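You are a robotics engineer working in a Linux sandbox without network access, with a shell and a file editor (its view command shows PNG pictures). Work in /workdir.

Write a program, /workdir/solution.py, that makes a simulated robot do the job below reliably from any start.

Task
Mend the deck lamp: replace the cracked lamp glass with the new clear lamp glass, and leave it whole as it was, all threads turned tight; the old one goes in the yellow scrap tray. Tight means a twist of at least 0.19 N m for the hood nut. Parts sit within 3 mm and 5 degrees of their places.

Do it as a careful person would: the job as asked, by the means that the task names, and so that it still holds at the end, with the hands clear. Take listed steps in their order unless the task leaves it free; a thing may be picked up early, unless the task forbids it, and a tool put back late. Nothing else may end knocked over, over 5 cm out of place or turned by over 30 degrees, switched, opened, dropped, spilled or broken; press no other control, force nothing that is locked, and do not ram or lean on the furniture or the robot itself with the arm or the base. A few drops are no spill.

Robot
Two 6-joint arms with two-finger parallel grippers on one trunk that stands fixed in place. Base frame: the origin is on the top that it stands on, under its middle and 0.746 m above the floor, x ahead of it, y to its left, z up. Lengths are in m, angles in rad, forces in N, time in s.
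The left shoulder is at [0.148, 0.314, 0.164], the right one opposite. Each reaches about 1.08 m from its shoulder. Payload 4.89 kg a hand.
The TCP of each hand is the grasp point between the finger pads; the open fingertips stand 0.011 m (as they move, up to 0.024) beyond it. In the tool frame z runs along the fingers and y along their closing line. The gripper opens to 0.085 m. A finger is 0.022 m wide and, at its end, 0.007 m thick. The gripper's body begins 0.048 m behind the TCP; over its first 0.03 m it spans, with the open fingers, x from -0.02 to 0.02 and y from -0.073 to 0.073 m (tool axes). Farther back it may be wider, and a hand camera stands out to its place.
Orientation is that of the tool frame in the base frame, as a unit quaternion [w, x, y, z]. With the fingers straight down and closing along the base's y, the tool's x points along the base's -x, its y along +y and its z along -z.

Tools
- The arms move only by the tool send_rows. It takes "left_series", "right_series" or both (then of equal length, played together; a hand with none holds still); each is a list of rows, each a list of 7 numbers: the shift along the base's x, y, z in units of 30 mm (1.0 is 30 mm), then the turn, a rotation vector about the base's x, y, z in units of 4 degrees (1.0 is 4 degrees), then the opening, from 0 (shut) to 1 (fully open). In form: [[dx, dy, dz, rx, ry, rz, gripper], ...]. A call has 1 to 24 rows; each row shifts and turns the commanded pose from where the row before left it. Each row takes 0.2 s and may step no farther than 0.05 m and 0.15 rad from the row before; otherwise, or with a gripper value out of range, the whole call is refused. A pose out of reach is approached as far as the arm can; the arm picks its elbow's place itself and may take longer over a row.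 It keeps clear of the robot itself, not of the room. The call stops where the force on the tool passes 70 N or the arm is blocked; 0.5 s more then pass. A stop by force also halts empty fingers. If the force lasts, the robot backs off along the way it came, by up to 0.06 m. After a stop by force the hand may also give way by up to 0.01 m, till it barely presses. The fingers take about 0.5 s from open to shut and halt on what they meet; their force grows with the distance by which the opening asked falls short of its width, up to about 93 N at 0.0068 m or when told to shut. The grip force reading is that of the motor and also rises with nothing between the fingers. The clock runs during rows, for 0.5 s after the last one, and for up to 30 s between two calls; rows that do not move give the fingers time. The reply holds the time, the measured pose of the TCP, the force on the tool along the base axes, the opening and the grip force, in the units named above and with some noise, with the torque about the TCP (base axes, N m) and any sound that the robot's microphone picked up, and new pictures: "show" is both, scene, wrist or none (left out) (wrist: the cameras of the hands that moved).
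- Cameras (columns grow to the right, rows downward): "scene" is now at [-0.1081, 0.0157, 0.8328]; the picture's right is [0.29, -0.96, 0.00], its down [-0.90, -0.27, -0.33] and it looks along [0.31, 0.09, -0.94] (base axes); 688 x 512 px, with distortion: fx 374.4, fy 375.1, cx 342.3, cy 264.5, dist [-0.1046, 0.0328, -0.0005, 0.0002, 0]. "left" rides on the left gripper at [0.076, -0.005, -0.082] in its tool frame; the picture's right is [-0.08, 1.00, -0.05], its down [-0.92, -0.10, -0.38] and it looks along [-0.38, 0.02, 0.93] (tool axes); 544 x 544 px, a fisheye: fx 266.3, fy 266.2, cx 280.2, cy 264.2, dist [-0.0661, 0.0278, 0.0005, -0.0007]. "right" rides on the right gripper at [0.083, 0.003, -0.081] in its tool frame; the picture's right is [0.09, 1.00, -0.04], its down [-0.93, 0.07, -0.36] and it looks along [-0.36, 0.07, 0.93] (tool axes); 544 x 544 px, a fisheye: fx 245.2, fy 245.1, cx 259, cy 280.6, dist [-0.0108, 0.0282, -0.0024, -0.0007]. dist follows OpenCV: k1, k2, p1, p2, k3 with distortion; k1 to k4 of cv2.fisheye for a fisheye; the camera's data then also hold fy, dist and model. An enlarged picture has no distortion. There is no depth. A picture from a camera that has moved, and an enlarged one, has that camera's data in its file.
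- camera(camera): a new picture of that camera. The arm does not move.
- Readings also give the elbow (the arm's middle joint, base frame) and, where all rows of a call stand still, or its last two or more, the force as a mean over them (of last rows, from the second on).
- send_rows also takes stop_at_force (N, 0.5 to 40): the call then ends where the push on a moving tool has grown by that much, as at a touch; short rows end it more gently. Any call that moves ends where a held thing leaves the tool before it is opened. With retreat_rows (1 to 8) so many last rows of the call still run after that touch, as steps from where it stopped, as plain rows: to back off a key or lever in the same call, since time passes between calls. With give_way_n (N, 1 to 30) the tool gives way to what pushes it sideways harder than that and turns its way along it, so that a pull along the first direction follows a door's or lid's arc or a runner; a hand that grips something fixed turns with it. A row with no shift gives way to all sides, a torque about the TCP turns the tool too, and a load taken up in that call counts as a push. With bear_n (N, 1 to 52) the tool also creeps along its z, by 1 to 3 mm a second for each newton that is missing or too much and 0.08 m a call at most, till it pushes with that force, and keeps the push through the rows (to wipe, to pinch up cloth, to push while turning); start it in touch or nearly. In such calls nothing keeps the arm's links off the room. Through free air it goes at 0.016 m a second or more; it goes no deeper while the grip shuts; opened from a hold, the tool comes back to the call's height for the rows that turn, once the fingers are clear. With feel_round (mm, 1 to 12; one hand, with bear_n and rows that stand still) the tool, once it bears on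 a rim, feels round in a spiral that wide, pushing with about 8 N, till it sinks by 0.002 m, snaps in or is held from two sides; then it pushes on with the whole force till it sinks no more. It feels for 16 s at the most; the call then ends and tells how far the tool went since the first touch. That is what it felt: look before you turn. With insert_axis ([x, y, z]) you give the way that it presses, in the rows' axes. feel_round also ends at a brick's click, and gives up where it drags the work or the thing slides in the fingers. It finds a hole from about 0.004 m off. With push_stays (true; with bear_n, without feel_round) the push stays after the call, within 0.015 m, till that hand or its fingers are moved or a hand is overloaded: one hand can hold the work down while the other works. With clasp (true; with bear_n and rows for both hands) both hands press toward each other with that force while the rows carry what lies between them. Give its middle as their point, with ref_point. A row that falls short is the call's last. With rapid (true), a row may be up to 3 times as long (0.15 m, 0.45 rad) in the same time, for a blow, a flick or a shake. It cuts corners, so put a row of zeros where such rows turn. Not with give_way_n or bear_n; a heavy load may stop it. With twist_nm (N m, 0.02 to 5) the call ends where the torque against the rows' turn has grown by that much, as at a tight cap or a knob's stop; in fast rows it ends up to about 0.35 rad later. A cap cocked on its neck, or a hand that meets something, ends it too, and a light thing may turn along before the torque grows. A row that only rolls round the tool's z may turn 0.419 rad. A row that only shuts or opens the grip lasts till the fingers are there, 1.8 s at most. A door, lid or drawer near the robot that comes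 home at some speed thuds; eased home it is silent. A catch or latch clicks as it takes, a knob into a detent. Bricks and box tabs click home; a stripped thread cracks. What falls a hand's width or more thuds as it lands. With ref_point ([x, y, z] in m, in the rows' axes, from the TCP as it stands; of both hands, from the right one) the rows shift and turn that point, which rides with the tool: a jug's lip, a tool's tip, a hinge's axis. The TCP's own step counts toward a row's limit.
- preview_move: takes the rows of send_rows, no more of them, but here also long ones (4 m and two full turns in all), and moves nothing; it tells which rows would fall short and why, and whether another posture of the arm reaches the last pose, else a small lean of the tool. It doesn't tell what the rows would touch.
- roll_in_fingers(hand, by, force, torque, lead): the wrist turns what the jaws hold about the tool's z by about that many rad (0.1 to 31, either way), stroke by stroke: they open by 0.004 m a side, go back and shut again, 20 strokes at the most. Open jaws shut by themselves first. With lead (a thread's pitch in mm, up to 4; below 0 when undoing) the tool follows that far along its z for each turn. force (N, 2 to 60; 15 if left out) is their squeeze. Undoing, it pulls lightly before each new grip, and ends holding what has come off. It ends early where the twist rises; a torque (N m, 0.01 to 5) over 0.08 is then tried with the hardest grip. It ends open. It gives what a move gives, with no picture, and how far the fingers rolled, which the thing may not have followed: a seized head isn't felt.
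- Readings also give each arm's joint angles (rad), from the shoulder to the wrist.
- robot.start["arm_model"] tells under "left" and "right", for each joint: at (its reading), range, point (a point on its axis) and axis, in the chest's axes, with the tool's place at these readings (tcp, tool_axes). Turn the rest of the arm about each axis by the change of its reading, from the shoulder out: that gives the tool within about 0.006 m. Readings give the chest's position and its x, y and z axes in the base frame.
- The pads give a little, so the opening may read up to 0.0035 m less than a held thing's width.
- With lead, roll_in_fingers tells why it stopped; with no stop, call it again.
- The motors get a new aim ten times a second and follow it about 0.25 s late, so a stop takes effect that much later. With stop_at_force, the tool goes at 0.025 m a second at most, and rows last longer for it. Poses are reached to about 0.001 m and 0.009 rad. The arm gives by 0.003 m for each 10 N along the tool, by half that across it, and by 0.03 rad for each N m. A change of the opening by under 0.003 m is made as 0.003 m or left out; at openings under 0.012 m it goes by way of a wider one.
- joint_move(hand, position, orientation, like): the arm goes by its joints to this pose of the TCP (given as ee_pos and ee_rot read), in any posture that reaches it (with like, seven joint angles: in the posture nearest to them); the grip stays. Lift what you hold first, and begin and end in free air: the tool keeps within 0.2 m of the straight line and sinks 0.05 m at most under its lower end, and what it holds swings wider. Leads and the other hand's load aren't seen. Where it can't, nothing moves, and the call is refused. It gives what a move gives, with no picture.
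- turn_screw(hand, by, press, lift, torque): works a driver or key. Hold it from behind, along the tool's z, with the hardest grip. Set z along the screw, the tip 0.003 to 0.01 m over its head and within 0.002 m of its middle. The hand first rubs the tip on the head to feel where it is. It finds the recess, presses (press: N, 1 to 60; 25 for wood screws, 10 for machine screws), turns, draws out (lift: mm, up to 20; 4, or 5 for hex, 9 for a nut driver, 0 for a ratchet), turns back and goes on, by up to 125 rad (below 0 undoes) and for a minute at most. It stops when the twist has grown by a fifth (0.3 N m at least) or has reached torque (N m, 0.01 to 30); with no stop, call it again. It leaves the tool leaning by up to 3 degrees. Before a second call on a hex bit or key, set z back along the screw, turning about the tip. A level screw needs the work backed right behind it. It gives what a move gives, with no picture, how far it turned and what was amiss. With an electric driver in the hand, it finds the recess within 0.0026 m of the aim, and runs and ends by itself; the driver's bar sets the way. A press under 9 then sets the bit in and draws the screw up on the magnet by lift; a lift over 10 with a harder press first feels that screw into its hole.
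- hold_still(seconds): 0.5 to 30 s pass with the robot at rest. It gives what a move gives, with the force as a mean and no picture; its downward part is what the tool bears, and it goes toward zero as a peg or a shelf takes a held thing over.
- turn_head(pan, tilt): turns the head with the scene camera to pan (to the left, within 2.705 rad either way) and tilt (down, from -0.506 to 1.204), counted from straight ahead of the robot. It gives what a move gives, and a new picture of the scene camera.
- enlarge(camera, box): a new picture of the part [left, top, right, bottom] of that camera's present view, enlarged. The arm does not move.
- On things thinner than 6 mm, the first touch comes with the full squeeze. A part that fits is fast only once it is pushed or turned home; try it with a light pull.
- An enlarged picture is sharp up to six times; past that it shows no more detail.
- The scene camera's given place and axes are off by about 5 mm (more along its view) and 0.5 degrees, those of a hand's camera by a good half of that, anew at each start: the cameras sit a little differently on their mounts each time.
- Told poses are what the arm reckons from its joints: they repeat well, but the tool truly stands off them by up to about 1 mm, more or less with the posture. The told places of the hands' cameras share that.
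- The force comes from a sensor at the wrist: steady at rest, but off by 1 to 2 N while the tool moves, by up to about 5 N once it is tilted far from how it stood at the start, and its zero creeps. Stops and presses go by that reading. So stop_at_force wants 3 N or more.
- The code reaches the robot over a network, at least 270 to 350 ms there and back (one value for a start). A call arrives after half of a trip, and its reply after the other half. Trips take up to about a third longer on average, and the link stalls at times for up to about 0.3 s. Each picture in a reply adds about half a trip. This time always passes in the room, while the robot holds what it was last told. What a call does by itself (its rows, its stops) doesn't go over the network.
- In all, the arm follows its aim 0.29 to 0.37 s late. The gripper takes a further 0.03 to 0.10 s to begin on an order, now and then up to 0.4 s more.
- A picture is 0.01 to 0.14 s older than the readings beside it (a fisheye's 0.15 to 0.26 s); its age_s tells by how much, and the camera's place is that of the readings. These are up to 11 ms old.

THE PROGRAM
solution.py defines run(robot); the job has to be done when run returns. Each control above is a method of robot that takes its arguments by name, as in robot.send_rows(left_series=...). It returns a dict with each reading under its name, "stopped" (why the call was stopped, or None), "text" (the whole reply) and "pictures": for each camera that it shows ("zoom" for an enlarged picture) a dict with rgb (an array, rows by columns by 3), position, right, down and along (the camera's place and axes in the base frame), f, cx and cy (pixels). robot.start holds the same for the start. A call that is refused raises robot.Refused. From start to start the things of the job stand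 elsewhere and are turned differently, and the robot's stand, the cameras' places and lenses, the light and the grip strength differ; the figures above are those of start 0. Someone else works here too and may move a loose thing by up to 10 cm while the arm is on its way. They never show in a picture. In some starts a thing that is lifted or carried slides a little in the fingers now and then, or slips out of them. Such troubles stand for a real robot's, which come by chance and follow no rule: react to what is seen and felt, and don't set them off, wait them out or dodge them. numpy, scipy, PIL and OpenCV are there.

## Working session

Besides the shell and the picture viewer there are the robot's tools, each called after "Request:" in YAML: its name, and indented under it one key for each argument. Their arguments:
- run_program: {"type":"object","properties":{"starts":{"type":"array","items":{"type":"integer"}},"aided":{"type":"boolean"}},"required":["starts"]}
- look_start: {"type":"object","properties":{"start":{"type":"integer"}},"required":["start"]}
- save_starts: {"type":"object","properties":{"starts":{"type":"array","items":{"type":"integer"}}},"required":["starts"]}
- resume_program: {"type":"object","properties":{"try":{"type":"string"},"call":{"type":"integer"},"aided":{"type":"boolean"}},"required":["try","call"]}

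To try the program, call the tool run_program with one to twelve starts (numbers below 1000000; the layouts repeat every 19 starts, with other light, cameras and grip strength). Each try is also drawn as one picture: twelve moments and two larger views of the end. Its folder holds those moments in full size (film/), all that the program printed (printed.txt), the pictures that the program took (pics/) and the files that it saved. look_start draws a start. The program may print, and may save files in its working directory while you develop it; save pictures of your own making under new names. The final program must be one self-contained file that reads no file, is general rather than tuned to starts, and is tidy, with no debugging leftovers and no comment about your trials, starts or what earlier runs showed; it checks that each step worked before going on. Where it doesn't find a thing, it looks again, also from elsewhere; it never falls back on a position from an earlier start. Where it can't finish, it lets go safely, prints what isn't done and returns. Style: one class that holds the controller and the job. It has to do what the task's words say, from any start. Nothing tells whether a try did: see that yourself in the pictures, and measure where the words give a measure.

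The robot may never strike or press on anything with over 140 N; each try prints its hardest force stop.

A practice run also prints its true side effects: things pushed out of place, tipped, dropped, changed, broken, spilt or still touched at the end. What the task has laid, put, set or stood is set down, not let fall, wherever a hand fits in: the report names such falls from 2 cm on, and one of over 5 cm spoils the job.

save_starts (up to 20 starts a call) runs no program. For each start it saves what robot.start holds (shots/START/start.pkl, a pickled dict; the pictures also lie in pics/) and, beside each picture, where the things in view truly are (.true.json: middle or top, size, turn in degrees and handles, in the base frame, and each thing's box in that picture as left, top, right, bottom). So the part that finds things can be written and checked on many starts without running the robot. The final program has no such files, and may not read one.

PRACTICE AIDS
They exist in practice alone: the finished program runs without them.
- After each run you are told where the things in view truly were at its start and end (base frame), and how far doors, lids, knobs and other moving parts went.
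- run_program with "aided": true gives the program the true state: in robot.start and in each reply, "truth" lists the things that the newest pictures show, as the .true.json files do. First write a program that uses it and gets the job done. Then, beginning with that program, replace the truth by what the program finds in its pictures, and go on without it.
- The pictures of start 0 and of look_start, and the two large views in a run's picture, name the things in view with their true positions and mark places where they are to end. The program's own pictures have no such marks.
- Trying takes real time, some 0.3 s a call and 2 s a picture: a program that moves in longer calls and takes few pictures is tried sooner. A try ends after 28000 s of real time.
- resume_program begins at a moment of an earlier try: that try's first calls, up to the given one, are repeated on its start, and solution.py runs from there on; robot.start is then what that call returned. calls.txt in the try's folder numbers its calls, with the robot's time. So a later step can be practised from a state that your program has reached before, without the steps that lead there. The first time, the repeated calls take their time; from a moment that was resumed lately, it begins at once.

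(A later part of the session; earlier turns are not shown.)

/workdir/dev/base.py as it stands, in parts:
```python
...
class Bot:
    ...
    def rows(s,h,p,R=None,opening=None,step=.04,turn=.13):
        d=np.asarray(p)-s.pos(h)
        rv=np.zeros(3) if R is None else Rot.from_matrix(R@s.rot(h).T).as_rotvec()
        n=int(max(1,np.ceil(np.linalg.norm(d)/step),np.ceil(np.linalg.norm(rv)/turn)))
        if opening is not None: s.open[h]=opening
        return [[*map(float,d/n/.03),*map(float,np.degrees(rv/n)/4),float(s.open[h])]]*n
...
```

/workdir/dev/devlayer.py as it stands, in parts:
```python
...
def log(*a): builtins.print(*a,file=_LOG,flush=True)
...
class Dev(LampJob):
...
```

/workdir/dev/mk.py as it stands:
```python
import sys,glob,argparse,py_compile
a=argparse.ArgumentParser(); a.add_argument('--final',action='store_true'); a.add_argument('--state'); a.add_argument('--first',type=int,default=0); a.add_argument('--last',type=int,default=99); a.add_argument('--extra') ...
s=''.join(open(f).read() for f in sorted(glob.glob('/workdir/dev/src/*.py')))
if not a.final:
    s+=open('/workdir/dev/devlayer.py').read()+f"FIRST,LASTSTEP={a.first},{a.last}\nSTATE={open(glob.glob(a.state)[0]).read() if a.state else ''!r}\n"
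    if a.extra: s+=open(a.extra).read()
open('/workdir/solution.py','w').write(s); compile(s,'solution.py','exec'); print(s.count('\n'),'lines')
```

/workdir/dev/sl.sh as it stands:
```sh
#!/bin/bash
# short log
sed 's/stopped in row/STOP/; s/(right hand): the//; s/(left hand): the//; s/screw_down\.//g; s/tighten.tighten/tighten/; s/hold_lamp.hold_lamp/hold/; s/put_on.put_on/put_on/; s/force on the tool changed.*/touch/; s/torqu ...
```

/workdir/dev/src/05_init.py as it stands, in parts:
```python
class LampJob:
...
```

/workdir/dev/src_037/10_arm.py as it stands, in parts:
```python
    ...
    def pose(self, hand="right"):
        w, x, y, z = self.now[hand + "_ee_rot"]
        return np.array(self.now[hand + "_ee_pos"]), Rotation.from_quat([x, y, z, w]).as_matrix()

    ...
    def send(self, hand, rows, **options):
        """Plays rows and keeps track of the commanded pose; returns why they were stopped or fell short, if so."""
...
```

```bash
cd /workdir/dev && for f in $(grep -l "left the tool" ../runs/*/log.txt); do echo $f; grep -B4 -A5 "left the tool" $f | bash sl.sh | cut -c1-150; done | head -60
```

```text
../runs/018_start12/log.txt
[165.8] stroke 0.003 right p=[0.1371 0.0964 0.1476] yaw=138.9 F=[0.3 0. 0.1] T=[0.04, 0.03, 0.01] w=0.0316 g=0.4 stop=None
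[170.3] stroke 0.003 right p=[0.1373 0.0957 0.1491] yaw=139.1 F=[-0.4 -1.5 0.1] T=[0.17, -0.01, -0.01] w=0.0223 g=0.1 stop=None
[174.9] stroke 0.003 right p=[0.1377 0.0961 0.1494] yaw=139.1 F=[0.4 0.4 0.5] T=[-0.07, 0.06, 0.0] w=0.0325 g=2.1 stop=None
[179.4] stroke 0.003 right p=[0.138 0.0953 0.1494] yaw=138.8 F=[ 0.3 -1. 0.7] T=[0.06, 0.07, 0.01] w=0.0223 g=0.0 stop=None
[184.6] stroke 0.003 right p=[0.137 0.0961 0.1495] yaw=138.7 F=[-0.3 -0.4 0.4] T=[-0.02, -0.04, -0.03] w=0.0229 g=8.9 stop=STOP 10 held thing left the
 >> STOP 10 held thing left the tool; the commanded pose is now the measured one
[189.3] stroke 0.003 right p=[0.1368 0.0961 0.1502] yaw=138.8 F=[0.2 0. 0.4] T=[0.0, 0.06, 0.02] w=0.0229 g=7.7 stop=STOP 10 held thing left the tool;
 >> STOP 10 held thing left the tool; the commanded pose is now the measured one
[194.0] stroke 0.003 right p=[0.1369 0.0958 0.1503] yaw=139.1 F=[ 0.2 -0.1 -0.2] T=[0.03, 0.02, -0.01] w=0.0235 g=0.1 stop=None
[198.3] stroke 0.003 right p=[0.1365 0.0961 0.1498] yaw=138.8 F=[-0.2 -0.2 0.6] T=[0.01, 0.03, 0.02] w=0.0229 g=22.7 stop=None
[202.3] stroke 0.003 right p=[0.137 0.095 0.151] yaw=138.8 F=[-0.3 -3.1 0.6] T=[-0.05, -0.01, -0.03] w=0.0235 g=24.4 stop=None
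[206.1] stroke 0.003 right p=[0.1364 0.0956 0.1505] yaw=139.1 F=[-0.2 -4.1 1.2] T=[-0.01, 0.08, 0.0] w=0.0241 g=16.7 stop=None
[210.3] stroke 0.003 right p=[0.1365 0.0954 0.1508] yaw=138.5 F=[ 0.4 -3.1 0.8] T=[-0.08, 0.14, -0.02] w=0.0244 g=26.8 stop=None
../runs/018_start6/log.txt
 truth clear lamp glass [0.172, 0.339, 0.04] y-89.0 t0 | lamp hood [0.135, 0.137, 0.158] y-89.0 t0 | hood nut [0.135, 0.2, 0.147] y-89.0 t0 | hood nut
[78.8] stroke 0.002 right p=[0.1362 0.0756 0.1657] yaw=42.6 F=[ 4.7 -1.8 0.2] T=[-0.02, -0.11, 0.03] w=0.0276 g=15.7 stop=None
[82.8] end Tz [-0.03 -0.02 0. ] mean [ 0.007 0.017 -0.017] sd F [ 4.64 -1.97 0.42] g 16.2 yaw 42.8 []
 truth clear lamp glass [0.172, 0.339, 0.04] y-89.0 t0 | lamp hood [0.135, 0.137, 0.158] y-90.0 t0 | hood nut [0.135, 0.199, 0.147] y-90.0 t0 | hood n
[88.3] stroke 0.002 right p=[0.1358 0.0756 0.1665] yaw=43.0 F=[ 0.6 -0.4 0.6] T=[-0.04, 0.01, 0.03] w=0.0281 g=17.3 stop=STOP 10 held thing left the t
 >> STOP 10 held thing left the tool; the commanded pose is now the measured one
[92.3] end Tz [-0.06 -0.05 0.03] mean [ 0.093 0.053 -0.027] sd F [ 0.03 -0.17 0.25] g 17.8 yaw 43.1 []
 truth clear lamp glass [0.172, 0.339, 0.04] y-89.0 t0 | lamp hood [0.135, 0.135, 0.158] y-92.0 t0 | hood nut [0.137, 0.197, 0.147] y-92.0 t0 | hood n
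[96.5] stroke 0.003 right p=[0.1357 0.0757 0.166 ] yaw=43.6 F=[-0.5 0.9 -0.1] T=[0.03, -0.01, 0.24] w=0.0268 g=17.5 stop=None
[100.5] end Tz [0.17 0.14 0.13] mean [-0.013 0.023 0.147] sd F [-1.19 1.06 0.18] g 18.4 yaw 43.4 []
 truth clear lamp glass [0.172, 0.339, 0.04] y-89.0 t0 | lamp hood [0.187, 0.113, 0.158] y-144.0 t0 | hood nut [0.238, 0.149, 0.147] y-144.0 t0 | hood
[105.1] stroke 0.003 right p=[0.1357 0.0763 0.1655] yaw=43.5 F=[-0.4 0.5 0.6] T=[0.04, -0.03, 0.23] w=0.0271 g=17.3 stop=None
[109.1] end Tz [0.17 0.14 0.16] mean [ 0.027 -0.03 0.157] sd F [-0.63 0.92 0.61] g 16.7 yaw 43.4 []
 truth clear lamp glass [0.172, 0.339, 0.04] y-89.0 t0 | lamp hood [0.205, 0.077, 0.158] y176.0 t0 | hood nut [0.267, 0.072, 0.147] y176.0 t0 | hood n
[113.3] stroke 0.004 right p=[0.1347 0.0759 0.1658] yaw=54.4 F=[-2. -1.6 0. ] T=[0.06, 0.04, 0.04] w=0.0228 g=0.3 stop=STOP 10 held thing left the too
 >> STOP 10 held thing left the tool; the commanded pose is now the measured one
[117.3] end Tz [-0.01 -0.01 -0.01] mean [ 0.057 0.02 -0.01 ] sd F [ 0.11 -0.4 -0.16] g 0.1 yaw 54.4 []
 truth clear lamp glass [0.172, 0.339, 0.04] y-89.0 t0 | lamp hood [0.2, 0.098, 0.158] y175.0 t0 | hood nut [0.262, 0.093, 0.147] y175.0 t0 | hood nut
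[121.6] stroke 0.005 right p=[0.1344 0.0759 0.1656] yaw=54.5 F=[-0.2 -0.3 -0.1] T=[0.06, -0.04, -0.01] w=0.0228 g=0.0 stop=None
[125.7] end Tz [-0.01 -0.01 -0.01] mean [ 0.077 -0.007 -0.01 ] sd F [ 0.05 -0.37 -0.07] g 0.0 yaw 54.5 []
 truth clear lamp glass [0.172, 0.339, 0.04] y-89.0 t0 | lamp hood [0.191, 0.102, 0.158] y173.0 t0 | hood nut [0.253, 0.095, 0.147] y173.0 t0 | hood n
../runs/030_start22/log.txt
77 [168] unscrew.turn r p[136.1 -5.9 167.9] y137.2 F[ 0. -0.6 0. ] T-0.02 w25.9 g12 
78 [172] unscrew.turn r p[136.3 -6.1 168.7] y137.3 F[ 0.3 -0.4 -0.2] T-0.02 w25.3 g4 
79 [174] unscrew.turn.sight_nut.open r p[136.3 -6.1 168.6] y137.3 F[-0. -0.5 -0. ] T0.01 w35.2 g0 
80 FIND NUT r ok 0.82 [136.1 -6.1 155.5] d[-0.0 0.1 -0.3] err[0.1 -0.1 0.5] y-22 t0
81 [179] unscrew.turn r p[136.2 -5.7 167.8] y136.8 F[-0.9 0.1 1.3] T0.04 w26.9 g19 STOP 13 held thing left the tool; the comm
82 [183] unscrew.turn r p[136.3 -5.9 168.9] y137.4 F[-0.3 -0.3 0.1] T-0.01 w26.9 g17 
83 [188] unscrew.turn r p[136.3 -6.2 169.0] y137.5 F[-0.3 -0.1 -0.2] T-0.01 w26.9 g15 
84 [189] unscrew.turn.sight_nut.open r p[136.2 -6.2 169.0] y137.5 F[-0.3 -0.1 -0.5] T0.0 w35.2 g0 
85 FIND NUT r ok 0.83 [136.3 -6.4 156.6] d[0.2 -0.3 0.4] err[0.3 -0.4 0.6] y-124 t0
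86 [194] unscrew.turn r p[136.2 -6.3 169.2] y137.5 F[-0.8 0.4 0.5] T0.0 w25.9 g12 
87 [198] unscrew.turn r p[136.4 -6.3 170.3] y137.4 F[-0.7 -0.7 0.3] T0.01 w25.3 g3 
88 [203] unscrew.turn r p[136.4 -6.3 170.1] y137.4 F[-0.5 0.2 0.6] T0.01 w26.9 g18 STOP 13 held thing left the tool; the comm
89 [204] unscrew.turn.sight_nut.open r p[136.4 -6.3 170.0] y137.3 F[-0.5 0.1 0.4] T0.02 w35.2 g0 
90 FIND NUT r ok 0.80 [136.2 -6.3 156.9] d[-0.1 0.1 -0.5] err[0.2 -0.3 0.9] y131 t0
91 [206] unscrew r p[136.3 -6.4 169.9] y89.1 F[ 0.1 -0.6 -0.3] T0.0 w35.2 g0 
92 [208] lift r p[136.3 -6.4 169.9] y89.2 F[ 0. -0.7 -0. ] T0.01 w26.9 g33 
93 [210] lift.shift r p[136.4 -6.4 179.1] y89.2 F[-1.4 -0.6 -0.5] T-0.01 w26.9 g33 
--
112 [239] unscrew.turn r p[137.8 113.8 164.4] y41.0 F[ 0.3 -0.2 0.2] T0.01 w26.9 g26 
113 [245] unscrew.turn r p[138.1 114.0 164.6] y136.8 F[2.1 0.7 0.2] T0.0 w25.3 g14 
114 [246] unscrew.turn.sight_nut.open r p[137.8 114.0 164.5] y136.8 F[0.2 0.3 0.3] T0.02 w35.5 g0 
115 FIND NUT r ok 0.81 [137.9 114.1 151.5] d[-0.1 -0.2 -0.0] err[-0.1 0.1 0.5] y-22 t0
116 [252] unscrew.turn r p[138.2 113.9 164.0] y136.8 F[0. 0.1 1. ] T0.04 w26.9 g15 STOP 13 held thing left the tool; the comm
```

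```bash
cd /workdir/dev && grep -B2 -A5 -E "(travel|lift|lower).*left the tool" ../runs/03*/log.txt | bash sl.sh | cut -c9-150 | head -40
```

```text
030_start29/log.txt-102 [247] lift.shift r p[145.2 -22.7 163.6] y84.3 F[-0.1 0.4 -0.2] T-0.03 w22.8 g34 
030_start29/log.txt-103 [249] lift.shift r p[145.3 -22.6 176.4] y84.3 F[-0.6 0.3 -0.2] T0.0 w22.8 g35 
030_start29/log.txt:104 [251] lay_down.carry.travel r p[230.8 -117.9 161.6] y70.4 F[-0.7 0.8 0.2] T-0.01 w19.6 g0 STOP 6 held thing left the t
030_start29/log.txt- >> heard: thud
030_start29/log.txt-105 [253] release.open r p[230.7 -117.8 161.6] y70.4 F[-0.8 0.7 0.2] T0.0 w34.5 g0 
030_start29/log.txt-106 [254] release.line.shift r p[230.6 -117.8 190.5] y70.4 F[-0.3 0.3 0.2] T-0.02 w34.5 g0 
030_start29/log.txt-107 [258] search.rest.travel r p[359.7 -285.8 542.4] y-0.1 F[-0.6 0.3 0.2] T0.0 w34.5 g0 
030_start29/log.txt-108 FIND NUT s ok 0.85 [267.5 -82.6 11.8] d[36.8 34.5 0.0] err[0.5 0.4 -0.2] y22 t180

033_start32/log.txt-231 [538] lift.shift r p[327.6 -175.4 61.4] y119.6 F[ 0.9 0.1 -2.7] T-0.02 w38.5 g32 
033_start32/log.txt-232 [539] lift.shift r p[327.8 -175.6 73.4] y119.6 F[ 1.1 0.3 -3.4] T-0.01 w38.5 g32 
033_start32/log.txt:233 [541] put_on.carry.travel r p[266.6 -139.1 185.3] y133.8 F[ 1. 0.2 -1.1] T0.0 w33.7 g0 STOP 6 held thing left the tool
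033_start32/log.txt-234 [542] release.open r p[266.5 -139.0 185.4] y133.8 F[ 1.2 0. -1. ] T0.0 w48.4 g0 
033_start32/log.txt-235 [544] release.line.shift r p[266.4 -139.3 231.1] y133.8 F[ 1.1 0.5 -1.2] T-0.01 w48.4 g0 
033_start32/log.txt-236 [550] search.rest.travel r p[347.8 -254.7 480.6] y26.8 F[ 0.9 0.5 -1.3] T0.0 w48.4 g0 
033_start32/log.txt-237 [552] search.rest.travel r p[359.7 -286.0 543.4] y0.2 F[ 0.6 0.2 -1.2] T-0.03 w48.4 g0 
033_start32/log.txt- TRUEMOVED lamp hood [ 0.328 -0.176 0.025] [ 0.263 -0.193 0.025]

033_start32/log.txt-350 [799] lift.shift r p[264.3 -31.9 40.8] y90.5 F[ 0.2 0.2 -1.7] T0.0 w25.5 g22 
033_start32/log.txt- L [-0.1 1.2 22.5]
033_start32/log.txt:351 [800] put_on.carry.travel r p[266.9 29.7 86.8] y98.1 F[ 0.2 -0.2 -1.1] T0.01 w21.1 g0 STOP 4 held thing left the tool;
033_start32/log.txt-352 [802] release.open r p[266.8 29.6 86.7] y98.2 F[ 0.3 0. -1.2] T0.01 w38.1 g0 
033_start32/log.txt-353 [804] release.line.shift r p[266.7 29.5 115.8] y98.2 F[ 0.3 0.4 -1.4] T-0.01 w38.1 g0 
033_start32/log.txt-354 [808] search.rest.travel r p[359.3 -286.0 541.8] y0.2 F[ 0. 0.3 -0.9] T-0.01 w38.1 g0 
033_start32/log.txt-355 FIND NUT s ok 0.84 [262.3 -5.0 7.7] d[-4.8 -34.8 0.0] err[0.3 1.0 -0.3] y-20 t0
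033_start32/log.txt-356 FIND NUT s ok 0.78 [262.5 -4.9 7.7] d[0.1 0.1 0.0] err[0.5 1.1 -0.3] y-20 t0

037_start48/log.txt-292 [659] lift.shift r p[248.3 -64.6 34.6] y90.3 F[-0.2 -0.5 -1.1] T-0.02 w23.3 g26 
037_start48/log.txt-293 [661] lift.shift r p[248.1 -64.7 46.5] y90.3 F[-0.4 -0.3 -1.1] T-0.02 w23.3 g26 
037_start48/log.txt:294 [662] put_on.carry.travel r p[247.2 -64.8 116.8] y90.3 F[-0.5 0.1 -0.6] T-0.03 w18.9 g0 STOP 5 held thing left the too
037_start48/log.txt-295 [664] release.open r p[247.1 -64.7 117.0] y90.3 F[-0.4 -0. -0.7] T-0.02 w34.0 g0 
037_start48/log.txt-296 [666] release.line.shift r p[246.8 -65.0 144.6] y90.3 F[ 0. -0.3 -0.5] T-0.03 w34.0 g0 
037_start48/log.txt-297 [669] search.rest.travel r p[360.0 -286.6 541.4] y0.0 F[-0.5 0. -0.5] T-0.01 w34.0 g0 
037_start48/log.txt-298 FIND NUT s ok 0.40 [243.8 -70.5 12.6] d[-4.0 -5.7 0.0] err[-0.2 -1.5 -13.4] y-98 t90
037_start48/log.txt-299 FIND NUT s NONE 0.28 [243.7 -70.9 12.6] d[-0.1 -0.4 0.0] err[-0.3 -1.9 -13.4] y-98 t90
```

```bash
cd /workdir/dev && cat > xdrop.py <<'E'
DROP={'nut':.6,'hood':.7,'glass':.5}; DONE=set(); RNG=None
def _send(self,hand,rows,**o):
    global RNG
    if RNG is None: RNG=np.random.default_rng(int(abs(self.lenses['scene']['f'])*1000))
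    f=sys._getframe(1)
    if self.held and f.f_code.co_name=='travel' and f.f_back.f_code.co_name=='carry':
        key=(self.held[0],f.f_back.f_back.f_code.co_name)
        if key not in DONE:
            DONE.add(key)
            if RNG.uniform()<DROP[key[0].split()[-1]] and len(rows)>3:
                k=int(RNG.integers(3,min(len(rows),9)+1)); rows=[list(r) for r in rows[:k]]
                for r in rows[-2:]: r[6]=min(1,(self.width['right']+.008)/.085)
                log('  INJECT',key,k); LampJob.send(self,hand,rows,**o); self.aim[hand]=self.pose(hand); return 'left the tool'
    return LampJob.send(self,hand,rows,**o)
Dev.send=_send
E
cat ev.py; python3 mk.py --extra xdrop.py
```

```text
import sys,glob,re
for d in sorted(glob.glob(f'/workdir/runs/{sys.argv[1]}_start*'),key=lambda d:int(d.split('start')[-1])):
    print('##',d.split('/')[-1]); prev=''; step=''
    for l in open(d+'/log.txt'):
        l=l.rstrip(); show=False
        if l.startswith('==='): step=l[4:6]
        if re.search(r'TRUEMOVED|NOROUTE|>>|held thing|limit|blocked|Error|nothing',l): show=True
        if 'FIND' in l and 'NONE' in l and not re.search(r'WHOLE_LAMP s|GLASS s',l): show=True
        if 'FIND' in l and 'carry' in prev:
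            v=[abs(float(x)) for x in re.search(r' d\[([^]]*)\]',l)[1].split()]; a=[abs(float(x)) for x in re.search(r' a\[([^]]*)\]',l)[1].split()][1:]
            if max(v)>1.3 or max(a)>2: show=True
        if re.search(r'lift.shift.*stopped|surround.line.shift.*stopped|put_on.shift|lay_down.shift|travel.*stopped',l): show=True
        if show: print('  ',step,re.sub(' +',' ',l)[:170])
        prev=l
1446 lines
```

Request:
run_program:
  starts: [49,50,51,52,53,54,55,56,57,58,59,63]
  aided: true

```text
start 49: the program ran to its end; ended at 525 s after 219 calls; force stops 0; side effects: dl hood is still touched; picture: runs/039_start49/film.png
truly, at the start (base frame, m): clear lamp glass middle [0.199, 0.217, 0.032], turned -83.0 degrees; lamp hood middle [0.15, 0.027, 0.144], turned -93.0 degrees; hood nut middle [0.153, 0.087, 0.134], turned -93.0 degrees; hood nut middle [0.147, -0.033, 0.134], turned -93.0 degrees; cracked lamp glass middle [0.15, 0.027, 0.079], turned -93.0 degrees; yellow scrap tray top [0.115, -0.228, -0.006], turned -118.0 degrees; leaflet middle [0.386, 0.059, 0.125], turned -87.0 degrees
truly, at the end (base frame, m): clear lamp glass middle [0.199, 0.217, 0.032], turned -83.0 degrees; lamp hood middle [0.07, 0.008, 0.065], turned -126.0 degrees; hood nut middle [0.183, 0.115, -0.002], turned -63.0 degrees; hood nut middle [0.233, -0.097, -0.002], turned -43.0 degrees; cracked lamp glass middle [0.148, 0.021, 0.079], turned -99.0 degrees; yellow scrap tray top [0.115, -0.228, -0.006], turned -118.0 degrees; deck lamp middle [0.147, 0.022, 0.065], turned -99.0 degrees; leaflet middle [0.386, 0.059, 0.125], turned -87.0 degrees; scrap tray middle [0.115, -0.228, 0.004], turned -118.0 degrees
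Stopped: there is no clear way for the right arm. Not done: take off the left nut; take off the hood; take off the cracked glass; see the cracked glass in the tray; put on the clear glass; put on the hood; screw on the right nut; screw on the left nut; try the right nut once more; take the hands away.

start 50: the program ran to its end; ended at 435 s after 193 calls; force stops 0; side effects: dl tank is still touched; picture: runs/039_start50/film.png
truly, at the start (base frame, m): clear lamp glass middle [0.107, 0.297, 0.033], turned -59.0 degrees; lamp hood middle [0.136, 0.151, 0.136], turned -89.0 degrees; hood nut middle [0.135, 0.205, 0.127], turned -89.0 degrees; hood nut middle [0.138, 0.096, 0.127], turned -89.0 degrees; cracked lamp glass middle [0.136, 0.151, 0.076], turned -89.0 degrees; yellow scrap tray top [0.089, -0.147, -0.001], turned -83.0 degrees; leaflet middle [0.47, 0.209, 0.118], turned -107.0 degrees; deck lamp middle [0.136, 0.151, 0.064], turned -89.0 degrees
truly, at the end (base frame, m): clear lamp glass middle [0.107, 0.297, 0.033], turned -59.0 degrees; lamp hood middle [0.135, 0.154, 0.136], turned -83.0 degrees; hood nut middle [0.22, 0.145, 0.002], turned -55.0 degrees; hood nut middle [0.216, 0.032, 0.002], turned -33.0 degrees; cracked lamp glass middle [0.135, 0.155, 0.076], turned -82.0 degrees; yellow scrap tray top [0.089, -0.147, -0.001], turned -83.0 degrees; deck lamp middle [0.136, 0.156, 0.064], turned -83.0 degrees; leaflet middle [0.47, 0.209, 0.118], turned -107.0 degrees; scrap tray middle [0.089, -0.147, 0.009], turned -83.0 degrees
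Stopped: there is no clear way for the right arm. Not done: take off the left nut; take off the hood; take off the cracked glass; see the cracked glass in the tray; put on the clear glass; put on the hood; screw on the right nut; screw on the left nut; try the right nut once more; take the hands away.

start 51: the program ran to its end; ended at 325 s after 162 calls; force stops 0; side effects: none; picture: runs/039_start51/film.png
truly, at the start (base frame, m): clear lamp glass middle [0.186, 0.341, 0.036], turned -92.0 degrees; lamp hood middle [0.14, 0.142, 0.152], turned -92.0 degrees; hood nut middle [0.142, 0.204, 0.141], turned -92.0 degrees; hood nut middle [0.138, 0.081, 0.141], turned -92.0 degrees; cracked lamp glass middle [0.14, 0.142, 0.085], turned -92.0 degrees; yellow scrap tray top [0.131, -0.147, -0.003], turned -92.0 degrees; leaflet middle [0.438, 0.133, 0.13], turned -92.0 degrees
truly, at the end (base frame, m): clear lamp glass middle [0.186, 0.341, 0.036], turned -92.0 degrees; lamp hood middle [0.144, 0.139, 0.152], turned -86.0 degrees; hood nut middle [0.141, 0.201, 0.144], turned -21.0 degrees; hood nut middle [0.2, 0.001, 0.0], turned -41.0 degrees; cracked lamp glass middle [0.145, 0.139, 0.085], turned -89.0 degrees; yellow scrap tray top [0.131, -0.147, -0.003], turned -92.0 degrees; deck lamp middle [0.145, 0.14, 0.07], turned -86.0 degrees; scrap tray middle [0.131, -0.147, 0.007], turned -92.0 degrees; leaflet middle [0.438, 0.133, 0.13], turned -92.0 degrees
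Stopped: there is no clear way for the right arm. Not done: take off the left nut; take off the hood; take off the cracked glass; see the cracked glass in the tray; put on the clear glass; put on the hood; screw on the right nut; screw on the left nut; try the right nut once more; take the hands away.

start 52: the program ran to its end; ended at 434 s after 207 calls; force stops 0; side effects: none; picture: runs/039_start52/film.png
truly, at the start (base frame, m): clear lamp glass middle [0.082, 0.29, 0.029], turned -122.0 degrees; lamp hood middle [0.14, 0.143, 0.133], turned -90.0 degrees; hood nut middle [0.141, 0.198, 0.123], turned -90.0 degrees; hood nut middle [0.14, 0.087, 0.123], turned -90.0 degrees; cracked lamp glass middle [0.14, 0.143, 0.073], turned -90.0 degrees; yellow scrap tray top [0.166, -0.035, -0.005], turned -93.0 degrees; leaflet middle [0.425, 0.096, 0.114], turned -72.0 degrees
truly, at the end (base frame, m): clear lamp glass middle [0.082, 0.29, 0.029], turned -122.0 degrees; lamp hood middle [0.142, 0.144, 0.133], turned -88.0 degrees; hood nut middle [0.14, 0.199, 0.126], turned -40.0 degrees; hood nut middle [0.28, -0.224, -0.003], turned -1.0 degrees; cracked lamp glass middle [0.142, 0.143, 0.073], turned -89.0 degrees; yellow scrap tray top [0.255, -0.068, -0.005], turned -86.0 degrees; deck lamp middle [0.142, 0.144, 0.06], turned -88.0 degrees; scrap tray middle [0.255, -0.068, 0.007], turned -86.0 degrees; leaflet middle [0.425, 0.096, 0.114], turned -72.0 degrees
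Stopped: there is no clear way for the right arm. Not done: take off the left nut; take off the hood; take off the cracked glass; see the cracked glass in the tray; put on the clear glass; put on the hood; screw on the right nut; screw on the left nut; try the right nut once more; take the hands away.

start 53: the program ran to its end; ended at 598 s after 269 calls; force stops 0; side effects: none; picture: runs/039_start53/film.png
truly, at the start (base frame, m): clear lamp glass middle [0.183, 0.341, 0.037], turned -100.0 degrees; lamp hood middle [0.108, 0.149, 0.144], turned -92.0 degrees; hood nut middle [0.11, 0.205, 0.134], turned -92.0 degrees; hood nut middle [0.107, 0.093, 0.134], turned -92.0 degrees; cracked lamp glass middle [0.108, 0.149, 0.082], turned -92.0 degrees; yellow scrap tray top [0.082, -0.152, 0.003], turned -79.0 degrees; leaflet middle [0.379, 0.189, 0.122], turned -100.0 degrees
truly, at the end (base frame, m): clear lamp glass middle [0.183, 0.341, 0.037], turned -100.0 degrees; lamp hood middle [0.174, -0.026, 0.024], turned -109.0 degrees; hood nut middle [0.232, -0.048, 0.005], turned -12.0 degrees; hood nut middle [0.187, 0.015, 0.005], turned -49.0 degrees; cracked lamp glass middle [0.109, 0.149, 0.082], turned -91.0 degrees; yellow scrap tray top [0.082, -0.152, 0.003], turned -79.0 degrees; leaflet middle [0.379, 0.189, 0.122], turned -100.0 degrees; deck lamp middle [0.109, 0.149, 0.069], turned -91.0 degrees
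Stopped: the hood is not to be seen. Not done: take off the hood; take off the cracked glass; see the cracked glass in the tray; put on the clear glass; put on the hood; screw on the right nut; screw on the left nut; try the right nut once more; take the hands away.

start 54: the program ran to its end; ended at 337 s after 173 calls; force stops 0; side effects: none; picture: runs/039_start54/film.png
truly, at the start (base frame, m): clear lamp glass middle [0.213, 0.354, 0.032], turned -76.0 degrees; lamp hood middle [0.091, 0.143, 0.141], turned -90.0 degrees; hood nut middle [0.092, 0.2, 0.131], turned -91.0 degrees; hood nut middle [0.091, 0.085, 0.131], turned -91.0 degrees; cracked lamp glass middle [0.091, 0.141, 0.078], turned -90.0 degrees; yellow scrap tray top [0.184, -0.104, -0.003], turned -82.0 degrees; leaflet middle [0.39, 0.279, 0.119], turned -99.0 degrees; scrap tray middle [0.184, -0.104, 0.009], turned -82.0 degrees; deck lamp middle [0.091, 0.143, 0.065], turned -91.0 degrees
truly, at the end (base frame, m): clear lamp glass middle [0.213, 0.354, 0.032], turned -76.0 degrees; lamp hood middle [0.091, 0.142, 0.141], turned -91.0 degrees; hood nut middle [0.093, 0.199, 0.131], turned -91.0 degrees; hood nut middle [0.09, 0.084, 0.137], turned -28.0 degrees; cracked lamp glass middle [0.091, 0.141, 0.078], turned -91.0 degrees; yellow scrap tray top [0.184, -0.104, -0.003], turned -82.0 degrees; deck lamp middle [0.092, 0.142, 0.065], turned -91.0 degrees; leaflet middle [0.39, 0.279, 0.119], turned -99.0 degrees
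Stopped: the right nut is not to be seen. Not done: take off the right nut; take off the left nut; take off the hood; take off the cracked glass; see the cracked glass in the tray; put on the clear glass; put on the hood; screw on the right nut; screw on the left nut; try the right nut once more; take the hands away.

start 55: the program ran to its end; ended at 292 s after 131 calls; force stops 0; side effects: none; picture: runs/039_start55/film.png
truly, at the start (base frame, m): clear lamp glass middle [0.211, 0.318, 0.036], turned -94.0 degrees; lamp hood middle [0.156, 0.121, 0.154], turned -94.0 degrees; hood nut middle [0.161, 0.183, 0.143], turned -94.0 degrees; hood nut middle [0.152, 0.059, 0.143], turned -94.0 degrees; cracked lamp glass middle [0.156, 0.121, 0.086], turned -94.0 degrees; yellow scrap tray top [0.135, -0.168, -0.003], turned -94.0 degrees; leaflet middle [0.454, 0.099, 0.123], turned -94.0 degrees
truly, at the end (base frame, m): clear lamp glass middle [0.211, 0.318, 0.036], turned -94.0 degrees; lamp hood middle [0.157, 0.12, 0.154], turned -94.0 degrees; hood nut middle [0.161, 0.182, 0.143], turned -94.0 degrees; hood nut middle [0.186, 0.022, 0.001], turned -51.0 degrees; cracked lamp glass middle [0.157, 0.12, 0.086], turned -94.0 degrees; yellow scrap tray top [0.135, -0.168, -0.003], turned -94.0 degrees; deck lamp middle [0.157, 0.12, 0.071], turned -94.0 degrees; scrap tray middle [0.135, -0.168, 0.007], turned -94.0 degrees; leaflet middle [0.454, 0.099, 0.123], turned -94.0 degrees
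Stopped: there is no clear way for the right arm. Not done: take off the right nut; take off the left nut; take off the hood; take off the cracked glass; see the cracked glass in the tray; put on the clear glass; put on the hood; screw on the right nut; screw on the left nut; try the right nut once more; take the hands away.

start 56: the program ran to its end; ended at 464 s after 210 calls; force stops 0; side effects: none; picture: runs/039_start56/film.png
truly, at the start (base frame, m): clear lamp glass middle [0.196, 0.318, 0.038], turned -94.0 degrees; lamp hood middle [0.142, 0.121, 0.156], turned -94.0 degrees; hood nut middle [0.147, 0.183, 0.145], turned -94.0 degrees; hood nut middle [0.138, 0.059, 0.145], turned -94.0 degrees; cracked lamp glass middle [0.142, 0.121, 0.088], turned -94.0 degrees; yellow scrap tray top [0.121, -0.168, 0.0], turned -94.0 degrees; leaflet middle [0.44, 0.1, 0.122], turned -94.0 degrees
truly, at the end (base frame, m): clear lamp glass middle [0.196, 0.318, 0.038], turned -94.0 degrees; lamp hood middle [0.143, 0.121, 0.156], turned -94.0 degrees; hood nut middle [0.25, 0.181, 0.008], turned -104.0 degrees; hood nut middle [0.201, -0.016, 0.003], turned -45.0 degrees; cracked lamp glass middle [0.143, 0.121, 0.088], turned -94.0 degrees; yellow scrap tray top [0.121, -0.168, 0.0], turned -94.0 degrees
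Stopped: there is no clear way for the right arm. Not done: take off the left nut; take off the hood; take off the cracked glass; see the cracked glass in the tray; put on the clear glass; put on the hood; screw on the right nut; screw on the left nut; try the right nut once more; take the hands away.

start 57: the program ran to its end; ended at 530 s after 231 calls; force stops 0; side effects: none; picture: runs/039_start57/film.png
truly, at the start (base frame, m): clear lamp glass middle [0.023, 0.291, 0.032], turned -46.0 degrees; lamp hood middle [0.023, 0.152, 0.136], turned -83.0 degrees; hood nut middle [0.016, 0.207, 0.126], turned -83.0 degrees; hood nut middle [0.03, 0.098, 0.126], turned -83.0 degrees; cracked lamp glass middle [0.023, 0.151, 0.076], turned -83.0 degrees; yellow scrap tray top [0.171, -0.118, -0.002], turned -91.0 degrees; leaflet middle [0.352, 0.245, 0.119], turned -86.0 degrees
truly, at the end (base frame, m): clear lamp glass middle [0.023, 0.291, 0.032], turned -46.0 degrees; lamp hood middle [0.037, 0.129, 0.136], turned -84.0 degrees; hood nut middle [0.167, 0.105, 0.006], turned 39.0 degrees; hood nut middle [0.167, 0.064, 0.001], turned 14.0 degrees; cracked lamp glass middle [0.037, 0.129, 0.076], turned -84.0 degrees; yellow scrap tray top [0.171, -0.118, -0.002], turned -91.0 degrees
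Stopped: there is no clear way for the right arm. Not done: take off the left nut; take off the hood; take off the cracked glass; see the cracked glass in the tray; put on the clear glass; put on the hood; screw on the right nut; screw on the left nut; try the right nut once more; take the hands away.

start 58: the program ran to its end; ended at 285 s after 146 calls; force stops 0; side effects: none; picture: runs/039_start58/film.png
truly, at the start (base frame, m): clear lamp glass middle [0.157, 0.331, 0.039], turned -136.0 degrees; lamp hood middle [0.164, 0.126, 0.151], turned -96.0 degrees; hood nut middle [0.171, 0.185, 0.14], turned -96.0 degrees; hood nut middle [0.157, 0.067, 0.14], turned -96.0 degrees; cracked lamp glass middle [0.164, 0.126, 0.086], turned -96.0 degrees; yellow scrap tray top [0.168, -0.135, 0.002], turned -78.0 degrees; leaflet middle [0.491, 0.193, 0.133], turned -100.0 degrees
truly, at the end (base frame, m): clear lamp glass middle [0.157, 0.331, 0.039], turned -136.0 degrees; lamp hood middle [0.164, 0.118, 0.151], turned -103.0 degrees; hood nut middle [0.178, 0.176, 0.14], turned -103.0 degrees; hood nut middle [0.224, 0.049, 0.005], turned -23.0 degrees; cracked lamp glass middle [0.164, 0.118, 0.086], turned -103.0 degrees; yellow scrap tray top [0.168, -0.135, 0.002], turned -78.0 degrees; deck lamp middle [0.164, 0.118, 0.072], turned -103.0 degrees; scrap tray middle [0.168, -0.135, 0.012], turned -78.0 degrees; leaflet middle [0.491, 0.193, 0.133], turned -100.0 degrees
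Stopped: there is no clear way for the right arm. Not done: take off the right nut; take off the left nut; take off the hood; take off the cracked glass; see the cracked glass in the tray; put on the clear glass; put on the hood; screw on the right nut; screw on the left nut; try the right nut once more; take the hands away.

start 59: the program ran to its end; ended at 419 s after 196 calls; force stops 0; side effects: none; picture: runs/039_start59/film.png
truly, at the start (base frame, m): clear lamp glass middle [0.262, 0.318, 0.037], turned -65.0 degrees; lamp hood middle [0.137, 0.129, 0.146], turned -94.0 degrees; hood nut middle [0.142, 0.187, 0.136], turned -94.0 degrees; hood nut middle [0.133, 0.072, 0.136], turned -94.0 degrees; cracked lamp glass middle [0.137, 0.129, 0.083], turned -94.0 degrees; yellow scrap tray top [0.177, -0.057, 0.002], turned -97.0 degrees; leaflet middle [0.427, 0.07, 0.14], turned -102.0 degrees; scrap tray middle [0.177, -0.057, 0.014], turned -97.0 degrees; deck lamp middle [0.137, 0.129, 0.07], turned -94.0 degrees
truly, at the end (base frame, m): clear lamp glass middle [0.262, 0.318, 0.037], turned -65.0 degrees; lamp hood middle [0.138, 0.128, 0.146], turned -95.0 degrees; hood nut middle [0.368, 0.354, 0.01], turned -173.0 degrees; hood nut middle [0.248, -0.208, 0.005], turned -46.0 degrees; cracked lamp glass middle [0.138, 0.129, 0.083], turned -95.0 degrees; yellow scrap tray top [0.177, -0.057, 0.002], turned -97.0 degrees
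Stopped: there is no clear way for the right arm. Not done: take off the left nut; take off the hood; take off the cracked glass; see the cracked glass in the tray; put on the clear glass; put on the hood; screw on the right nut; screw on the left nut; try the right nut once more; take the hands away.

start 63: the program ran to its end; ended at 810 s after 436 calls; force stops 0; side effects: none; picture: runs/039_start63/film.png
truly, at the start (base frame, m): clear lamp glass middle [0.172, 0.339, 0.04], turned -89.0 degrees; lamp hood middle [0.134, 0.138, 0.158], turned -89.0 degrees; hood nut middle [0.133, 0.201, 0.147], turned -89.0 degrees; hood nut middle [0.135, 0.076, 0.147], turned -89.0 degrees; cracked lamp glass middle [0.134, 0.138, 0.089], turned -89.0 degrees; yellow scrap tray top [0.138, -0.152, 0.0], turned -89.0 degrees; leaflet middle [0.433, 0.142, 0.13], turned -89.0 degrees; deck lamp middle [0.134, 0.138, 0.075], turned -89.0 degrees
truly, at the end (base frame, m): clear lamp glass middle [0.09, 0.25, 0.027], turned -61.0 degrees; lamp hood middle [0.343, -0.176, 0.029], turned -120.0 degrees; hood nut middle [0.26, 0.031, 0.004], turned 83.0 degrees; hood nut middle [0.199, 0.0, 0.004], turned -43.0 degrees; cracked lamp glass middle [0.139, -0.152, 0.044], turned -89.0 degrees; yellow scrap tray top [0.138, -0.152, 0.0], turned -89.0 degrees
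Stopped: there is no clear way for the right arm. Not done: put on the clear glass; put on the hood; screw on the right nut; screw on the left nut; try the right nut once more; take the hands away.
```

```bash
cd /workdir/dev && cat > fl.sh <<'E'
#!/bin/bash
# lines before the failure
for s in ${@:3}; do echo "## $s"; awk '/^Traceback/{exit} {print}' ../runs/$1_start$s/log.txt | grep -v "   L \[" | tail -$2 | bash sl.sh | sed 's/{.mast.*//; s/np.float64//g' | cut -c1-170; done
E
bash fl.sh 039 9 49 50 51 52 55 56
```

```text
## 49
211 [510] surround.travel._send r p[181.6 114.7 117.9] y29.7 F[0.4 1. 0.8] T0.01 w40.7 g0 
212 [512] surround.travel._send r p[182.1 115.0 48.0] y29.7 F[-0.1 0.6 0.7] T0.01 w40.7 g0 
 TRUEMOVED lamp hood [0.151 0.026 0.144] [0.121 0.019 0.145]
213 FIND NUT r ok 0.84 [183.0 115.4 4.8] d[0.0 0.1 -0.2] err[-0.0 0.4 -0.2] y-63 t0
214 [514] surround.travel._send r p[182.9 115.8 40.4] y29.9 F[3. 3.6 3.8] T0.07 w40.5 g0 
215 [516] surround.line.shift._send r p[182.8 115.9 33.3] y29.8 F[1. 1.4 0. ] T0.03 w40.7 g0 STOP 4 touch
216 [517] surround.line.shift._send r p[182.7 113.7 47.1] y29.7 F[0.5 0. 0.2] T-0.01 w40.7 g0 
 NOROUTE right 0.018 [ 1.0987 0.4327 0.1248 -0. 1.5708 -0.7339] [((-0.0104), (40, 18)), ((-0.0207), (45, 18))] 
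 NOROUTE right 0.008 [ 1.0987 0.4327 0.1248 -0. 1.5708 -0.7339] [((-0.0104), (40, 18)), ((-0.0207), (45, 18))] 
## 50
182 [416] search.rest.travel._send r p[359.7 -286.6 541.5] y0.2 F[-0.4 0.7 1.2] T-0.02 w35.3 g0 
183 FIND NUT s ok 0.44 [220.0 143.7 8.6] d[-20.9 13.9 0.0] err[-0.0 -1.3 0.6] y-55 t0
184 FIND NUT s ok 0.45 [219.9 143.8 8.6] d[-0.1 0.1 0.0] err[-0.1 -1.2 0.6] y-55 t0
185 [420] surround.open._send r p[359.9 -286.7 541.1] y0.2 F[-0.3 0.8 1.3] T-0.01 w38.4 g0 
186 [425] surround.travel._send r p[221.1 141.8 50.4] y150.5 F[ 5. -3.7 6. ] T0.14 w38.4 g2 
187 FIND NUT r ok 0.86 [219.8 145.0 8.5] d[-0.1 1.1 -0.0] err[-0.2 -0.0 0.5] y-55 t0
188 [427] surround.travel._send r p[221.6 143.8 49.7] y151.0 F[ 6.6 -11.3 22.5] T0.37 w39.1 g6 
189 [428] surround.travel._send r p[221.7 144.2 49.3] y150.5 F[ 12. -14.6 37.7] T0.55 w39.1 g9 
190 [429] surround.travel._send r p[222.0 144.7 48.6] y150.6 F[ 14.8 -17.4 50.4] T0.62 w39.7 g10 
## 51
155 [311] swing.surround_anew.shift._send r p[140.7 201.1 164.3] y54.3 F[ 0.7 -0.1 -0.1] T-0.01 w35.5 g0 
 >> right hand out of reach, approached as far as the arm can: row 1 (row 1: the arm would meet the other arm; short by 0.004 m and 0.0 rad)
156 [313] surround_anew.surround.open._send r p[140.7 201.1 164.4] y54.3 F[ 0.4 -0. -0.2] T-0.02 w41.4 g0 
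157 [315] surround_anew.surround.travel._send r p[140.3 200.9 174.0] y71.8 F[ 0.3 -0.1 -0.5] T-0.02 w41.4 g0 
 >> right hand out of reach, approached as far as the arm can: row 4 (row 4: the arm would meet the other arm; short by 0.004 m and 0.105 rad)
158 [316] surround_anew.surround.travel._send r p[140.3 200.9 174.1] y71.7 F[ 0.3 -0.1 -0.7] T-0.01 w41.4 g0 
 >> right hand out of reach, approached as far as the arm can: row 1 (row 1: the arm would meet the other arm; short by 0.004 m and 0.122 rad)
159 [317] surround_anew.surround.travel._send r p[140.3 200.9 174.1] y71.7 F[ 0.2 -0.3 -0.5] T-0.01 w41.4 g0 
 >> right hand out of reach, approached as far as the arm can: row 1 (row 1: the arm would meet the other arm; short by 0.004 m and 0.122 rad)
## 52
200 [424] swing.surround_anew.shift._send r p[139.3 199.0 147.9] y46.2 F[0.2 0.3 0.1] T0.0 w32.3 g0 
 >> right hand out of reach, approached as far as the arm can: row 1 (row 1: the arm would meet the other arm; short by 0.004 m and 0.0 rad)
201 [425] surround_anew.surround.open._send r p[139.3 199.0 147.9] y46.2 F[ 0.4 0.4 -0.1] T0.01 w38.4 g0 
202 [426] surround_anew.surround.travel._send r p[139.4 198.9 148.8] y49.2 F[ 0. 0.2 -0.6] T0.0 w38.4 g0 
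 >> right hand out of reach, approached as far as the arm can: row 1 (row 1: the arm would meet the other arm; short by 0.002 m and 0.07 rad)
203 [428] surround_anew.surround.travel._send r p[139.4 198.9 148.7] y49.1 F[ 0.1 0.2 -0.7] T0.0 w38.4 g0 
 >> right hand out of reach, approached as far as the arm can: row 1 (row 1: the arm would meet the other arm; short by 0.003 m and 0.105 rad)
204 [429] surround_anew.surround.travel._send r p[139.4 198.9 148.7] y49.1 F[ 0. 0.2 -0.9] T-0.01 w38.4 g0 
 >> right hand out of reach, approached as far as the arm can: row 1 (row 1: the arm would meet the other arm; short by 0.003 m and 0.105 rad)
## 55
120 FIND NUT r ok 0.79 [186.3 21.6 8.9] d[-0.5 0.8 0.7] err[0.3 -0.4 0.9] y-51 t0
121 [272] surround.travel._send r p[186.7 21.3 43.5] y90.0 F[-0.3 -0.1 0. ] T0.01 w41.7 g0 
122 [274] surround.line.shift._send r p[186.0 21.6 33.6] y90.0 F[-0.1 -0.7 0.8] T0.01 w41.7 g0 STOP 4 touch
123 [275] surround.line.shift._send r p[186.2 21.1 51.4] y90.0 F[-0.2 0.1 -0.4] T0.0 w41.7 g0 
124 [279] surround.travel._send r p[186.5 21.0 52.3] y165.1 F[ 0. -1.4 2.8] T0.02 w41.7 g0 
125 FIND NUT r ok 0.89 [186.1 21.7 8.7] d[-0.2 0.0 -0.3] err[0.1 -0.3 0.7] y-51 t0
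126 [281] surround.travel._send r p[186.5 22.7 51.4] y165.1 F[-2.5 -0.9 23.4] T0.01 w42.1 g0 
127 [283] surround.travel._send r p[185.9 23.6 50.8] y165.3 F[-7.3 -3.4 41.5] T0.03 w42.1 g0 
128 [284] surround.travel._send r p[185.7 24.3 50.2] y165.5 F[-9.1 -5.6 61.2] T0.3 w42.1 g0 
## 56
202 FIND NUT s ok 0.40 [476.3 199.3 11.3] d[77.2 43.0 0.0] err[226.3 18.3 -15.7] y-104 t90
203 FIND NUT s NONE 0.37 [476.3 199.3 11.3] d[0.0 -0.0 0.0] err[226.3 18.3 -15.7] y-104 t90
204 FIND NUT s ok 0.35 [399.0 112.7 11.3] d[150.0 106.4 0.0] err[149.0 -68.3 -15.7] y-104 t90
205 FIND NUT s NONE 0.38 [399.6 112.7 11.3] d[0.6 0.0 0.0] err[149.6 -68.3 -15.7] y-104 t90
206 FIND NUT s ok 0.44 [528.1 -41.1 11.3] d[79.0 102.6 0.0] err[327.1 -25.1 1.3] y-45 t0
207 FIND NUT s ok 0.43 [527.4 -36.8 11.3] d[-0.6 4.3 0.0] err[326.4 -20.8 1.3] y-45 t0
208 [459] surround.open._send r p[359.5 -286.3 542.7] y0.3 F[ 0. -0.3 0.2] T0.01 w41.5 g0 
 NOROUTE right 0.018 [ 0.4631 0.4894 0.1313 -0. 1.5708 -1.893 ] [((0.0499), (6, 22)), ((-0.0631), (41, 4))] 
 NOROUTE right 0.008 [ 0.4631 0.4894 0.1313 -0. 1.5708 -1.893 ] [((0.0499), (6, 22)), ((-0.0631), (41, 4))] 
```

```bash
cd /workdir/dev && sed -i 's/^sed .s\/stopped in row/sed '"'"'s\/\\._send\/\/; s\/right hand out of reach, approached as far as the arm can\/OOR\/; s\/stopped in row/' sl.sh && awk '/=== 5/,/^Traceback/' ../runs/039_start51/log.txt | grep -v "   L \[" | bash sl.sh | cut -c1-150 | head -60; grep HOLD ../runs/039_start52/log.txt | tail -1;  grep -h SWING ../runs/039_start52/log.txt | tail -8
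```

```text
=== 5 take off the left nut
 HOLD [-1.826 0.186 0.031 0.21 2.635 1.784]
110 [239] unscrew.surround.open r p[199.6 -0.1 50.0] y89.9 F[-0.1 0.1 -0.5] T-0.02 w42.5 g0 
111 [243] unscrew.surround.travel r p[141.9 203.6 191.1] y108.2 F[0.1 0.3 0.1] T0.0 w42.5 g0 
112 FIND NUT r ok 0.80 [141.4 202.2 148.8] d[-0.0 -1.8 -0.3] err[-0.6 0.2 -0.2] y-92 t0
113 [245] unscrew.surround.travel r p[141.6 202.4 182.8] y98.3 F[0. 0.1 0.1] T0.01 w42.5 g0 
114 [247] surround.line.shift r p[141.5 202.2 161.1] y98.4 F[0. 0.2 0.2] T0.01 w42.5 g0 
115 FIND NUT r ok 0.85 [141.5 202.4 148.8] d[0.1 0.2 -0.0] err[-0.5 0.4 -0.2] y-92 t0
 HOLD [-1.825 0.185 0.031 0.204 2.634 1.78 ]
 SWING [ 44. 134.]
118 [251] unscrew.turn r p[141.6 202.1 161.4] y66.8 F[0.5 0.1 0.3] T-0.03 w25.5 g86 
119 [257] unscrew.turn r p[140.5 203.4 162.4] y111.9 F[-7.3 2.1 2.6] T-0.07 w26.6 g94 
120 [259] turn.sight_nut.open r p[140.5 203.4 162.4] y112.0 F[-0. 0.6 -0.3] T0.01 w35.9 g0 
121 FIND NUT r ok 0.80 [141.0 201.1 149.1] d[-0.6 -1.3 0.2] err[-0.0 0.1 0.1] y-83 t0
 HOLD [-1.824 0.185 0.028 0.208 2.643 1.782]
 SWING [ 40. 136.]
124 [264] unscrew.turn r p[141.2 201.0 161.3] y135.8 F[0.1 0.2 0. ] T-0.02 w27.4 g36 
125 [269] unscrew.turn r p[141.3 200.9 161.8] y136.0 F[0.7 0.6 0.1] T-0.03 w26.3 g36 
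126 [273] unscrew.turn r p[141.1 201.0 162.2] y136.0 F[ 0.3 0.3 -0.1] T-0.02 w25.5 g26 
127 [278] unscrew.turn r p[141.1 201.0 162.5] y135.8 F[ 0.5 0.2 -0.1] T-0.03 w26.6 g36 
128 [279] turn.sight_nut.open r p[141.1 200.9 162.6] y135.8 F[ 0.2 -0.1 -0.1] T-0.01 w35.5 g0 
129 FIND NUT r ok 0.83 [140.7 201.4 149.9] d[-0.3 0.2 -0.3] err[-0.3 0.4 -0.1] y-59 t0
 HOLD [-1.824 0.185 0.029 0.207 2.641 1.782]
 SWING [ 40. 136.]
131 [284] unscrew.turn r p[141.0 201.0 162.6] y136.1 F[ 0.2 0.4 -0.2] T-0.03 w27.4 g43 
132 [289] unscrew.turn r p[141.1 200.9 162.4] y135.7 F[ 0.6 0. -0.4] T-0.03 w27.8 g46 
133 [293] unscrew.turn r p[141.1 201.0 163.1] y135.8 F[ 0.8 0.2 -0.1] T-0.04 w27.8 g51 
134 [298] unscrew.turn r p[141.1 201.1 163.6] y136.1 F[ 0.7 0.4 -0.4] T-0.03 w27.4 g43 
135 [299] turn.sight_nut.open r p[141.0 201.0 163.1] y136.1 F[ 0.5 0.1 -0.3] T0.0 w35.9 g0 
136 FIND NUT r ok 0.80 [140.6 201.4 151.2] d[-0.1 0.0 0.2] err[-0.4 0.4 0.2] y-35 t0
 HOLD [-1.824 0.186 0.029 0.209 2.64 1.785]
 SWING [ 40. 136.]
138 [303] unscrew.turn r p[140.8 201.1 163.3] y54.3 F[ 0.7 -0.2 0.2] T-0.04 w26.6 g36 
 >> OOR: row 9 (row 9: the arm would meet the other arm; short by 0.0 m and 0.087 rad)
139 [305] turn.sight_nut.open r p[140.8 201.1 163.4] y54.3 F[ 0.5 -0.1 0. ] T-0.01 w35.5 g0 
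140 FIND NUT r ok 0.80 [140.9 201.1 151.2] d[0.3 -0.2 -0.2] err[-0.1 0.1 0.2] y-21 t0
 HOLD [-1.825 0.186 0.029 0.21 2.64 1.786]
155 [311] swing.surround_anew.shift r p[140.7 201.1 164.3] y54.3 F[ 0.7 -0.1 -0.1] T-0.01 w35.5 g0 
 >> OOR: row 1 (row 1: the arm would meet the other arm; short by 0.004 m and 0.0 rad)
156 [313] surround_anew.surround.open r p[140.7 201.1 164.4] y54.3 F[ 0.4 -0. -0.2] T-0.02 w41.4 g0 
157 [315] surround_anew.surround.travel r p[140.3 200.9 174.0] y71.8 F[ 0.3 -0.1 -0.5] T-0.02 w41.4 g0 
 >> OOR: row 4 (row 4: the arm would meet the other arm; short by 0.004 m and 0.105 rad)
158 [316] surround_anew.surround.travel r p[140.3 200.9 174.1] y71.7 F[ 0.3 -0.1 -0.7] T-0.01 w41.4 g0 
 >> OOR: row 1 (row 1: the arm would meet the other arm; short by 0.004 m and 0.122 rad)
159 [317] surround_anew.surround.travel r p[140.3 200.9 174.1] y71.7 F[ 0.2 -0.3 -0.5] T-0.01 w41.4 g0 
 >> OOR: row 1 (row 1: the arm would meet the other arm; short by 0.004 m and 0.122 rad)
Traceback (most recent call last):
```

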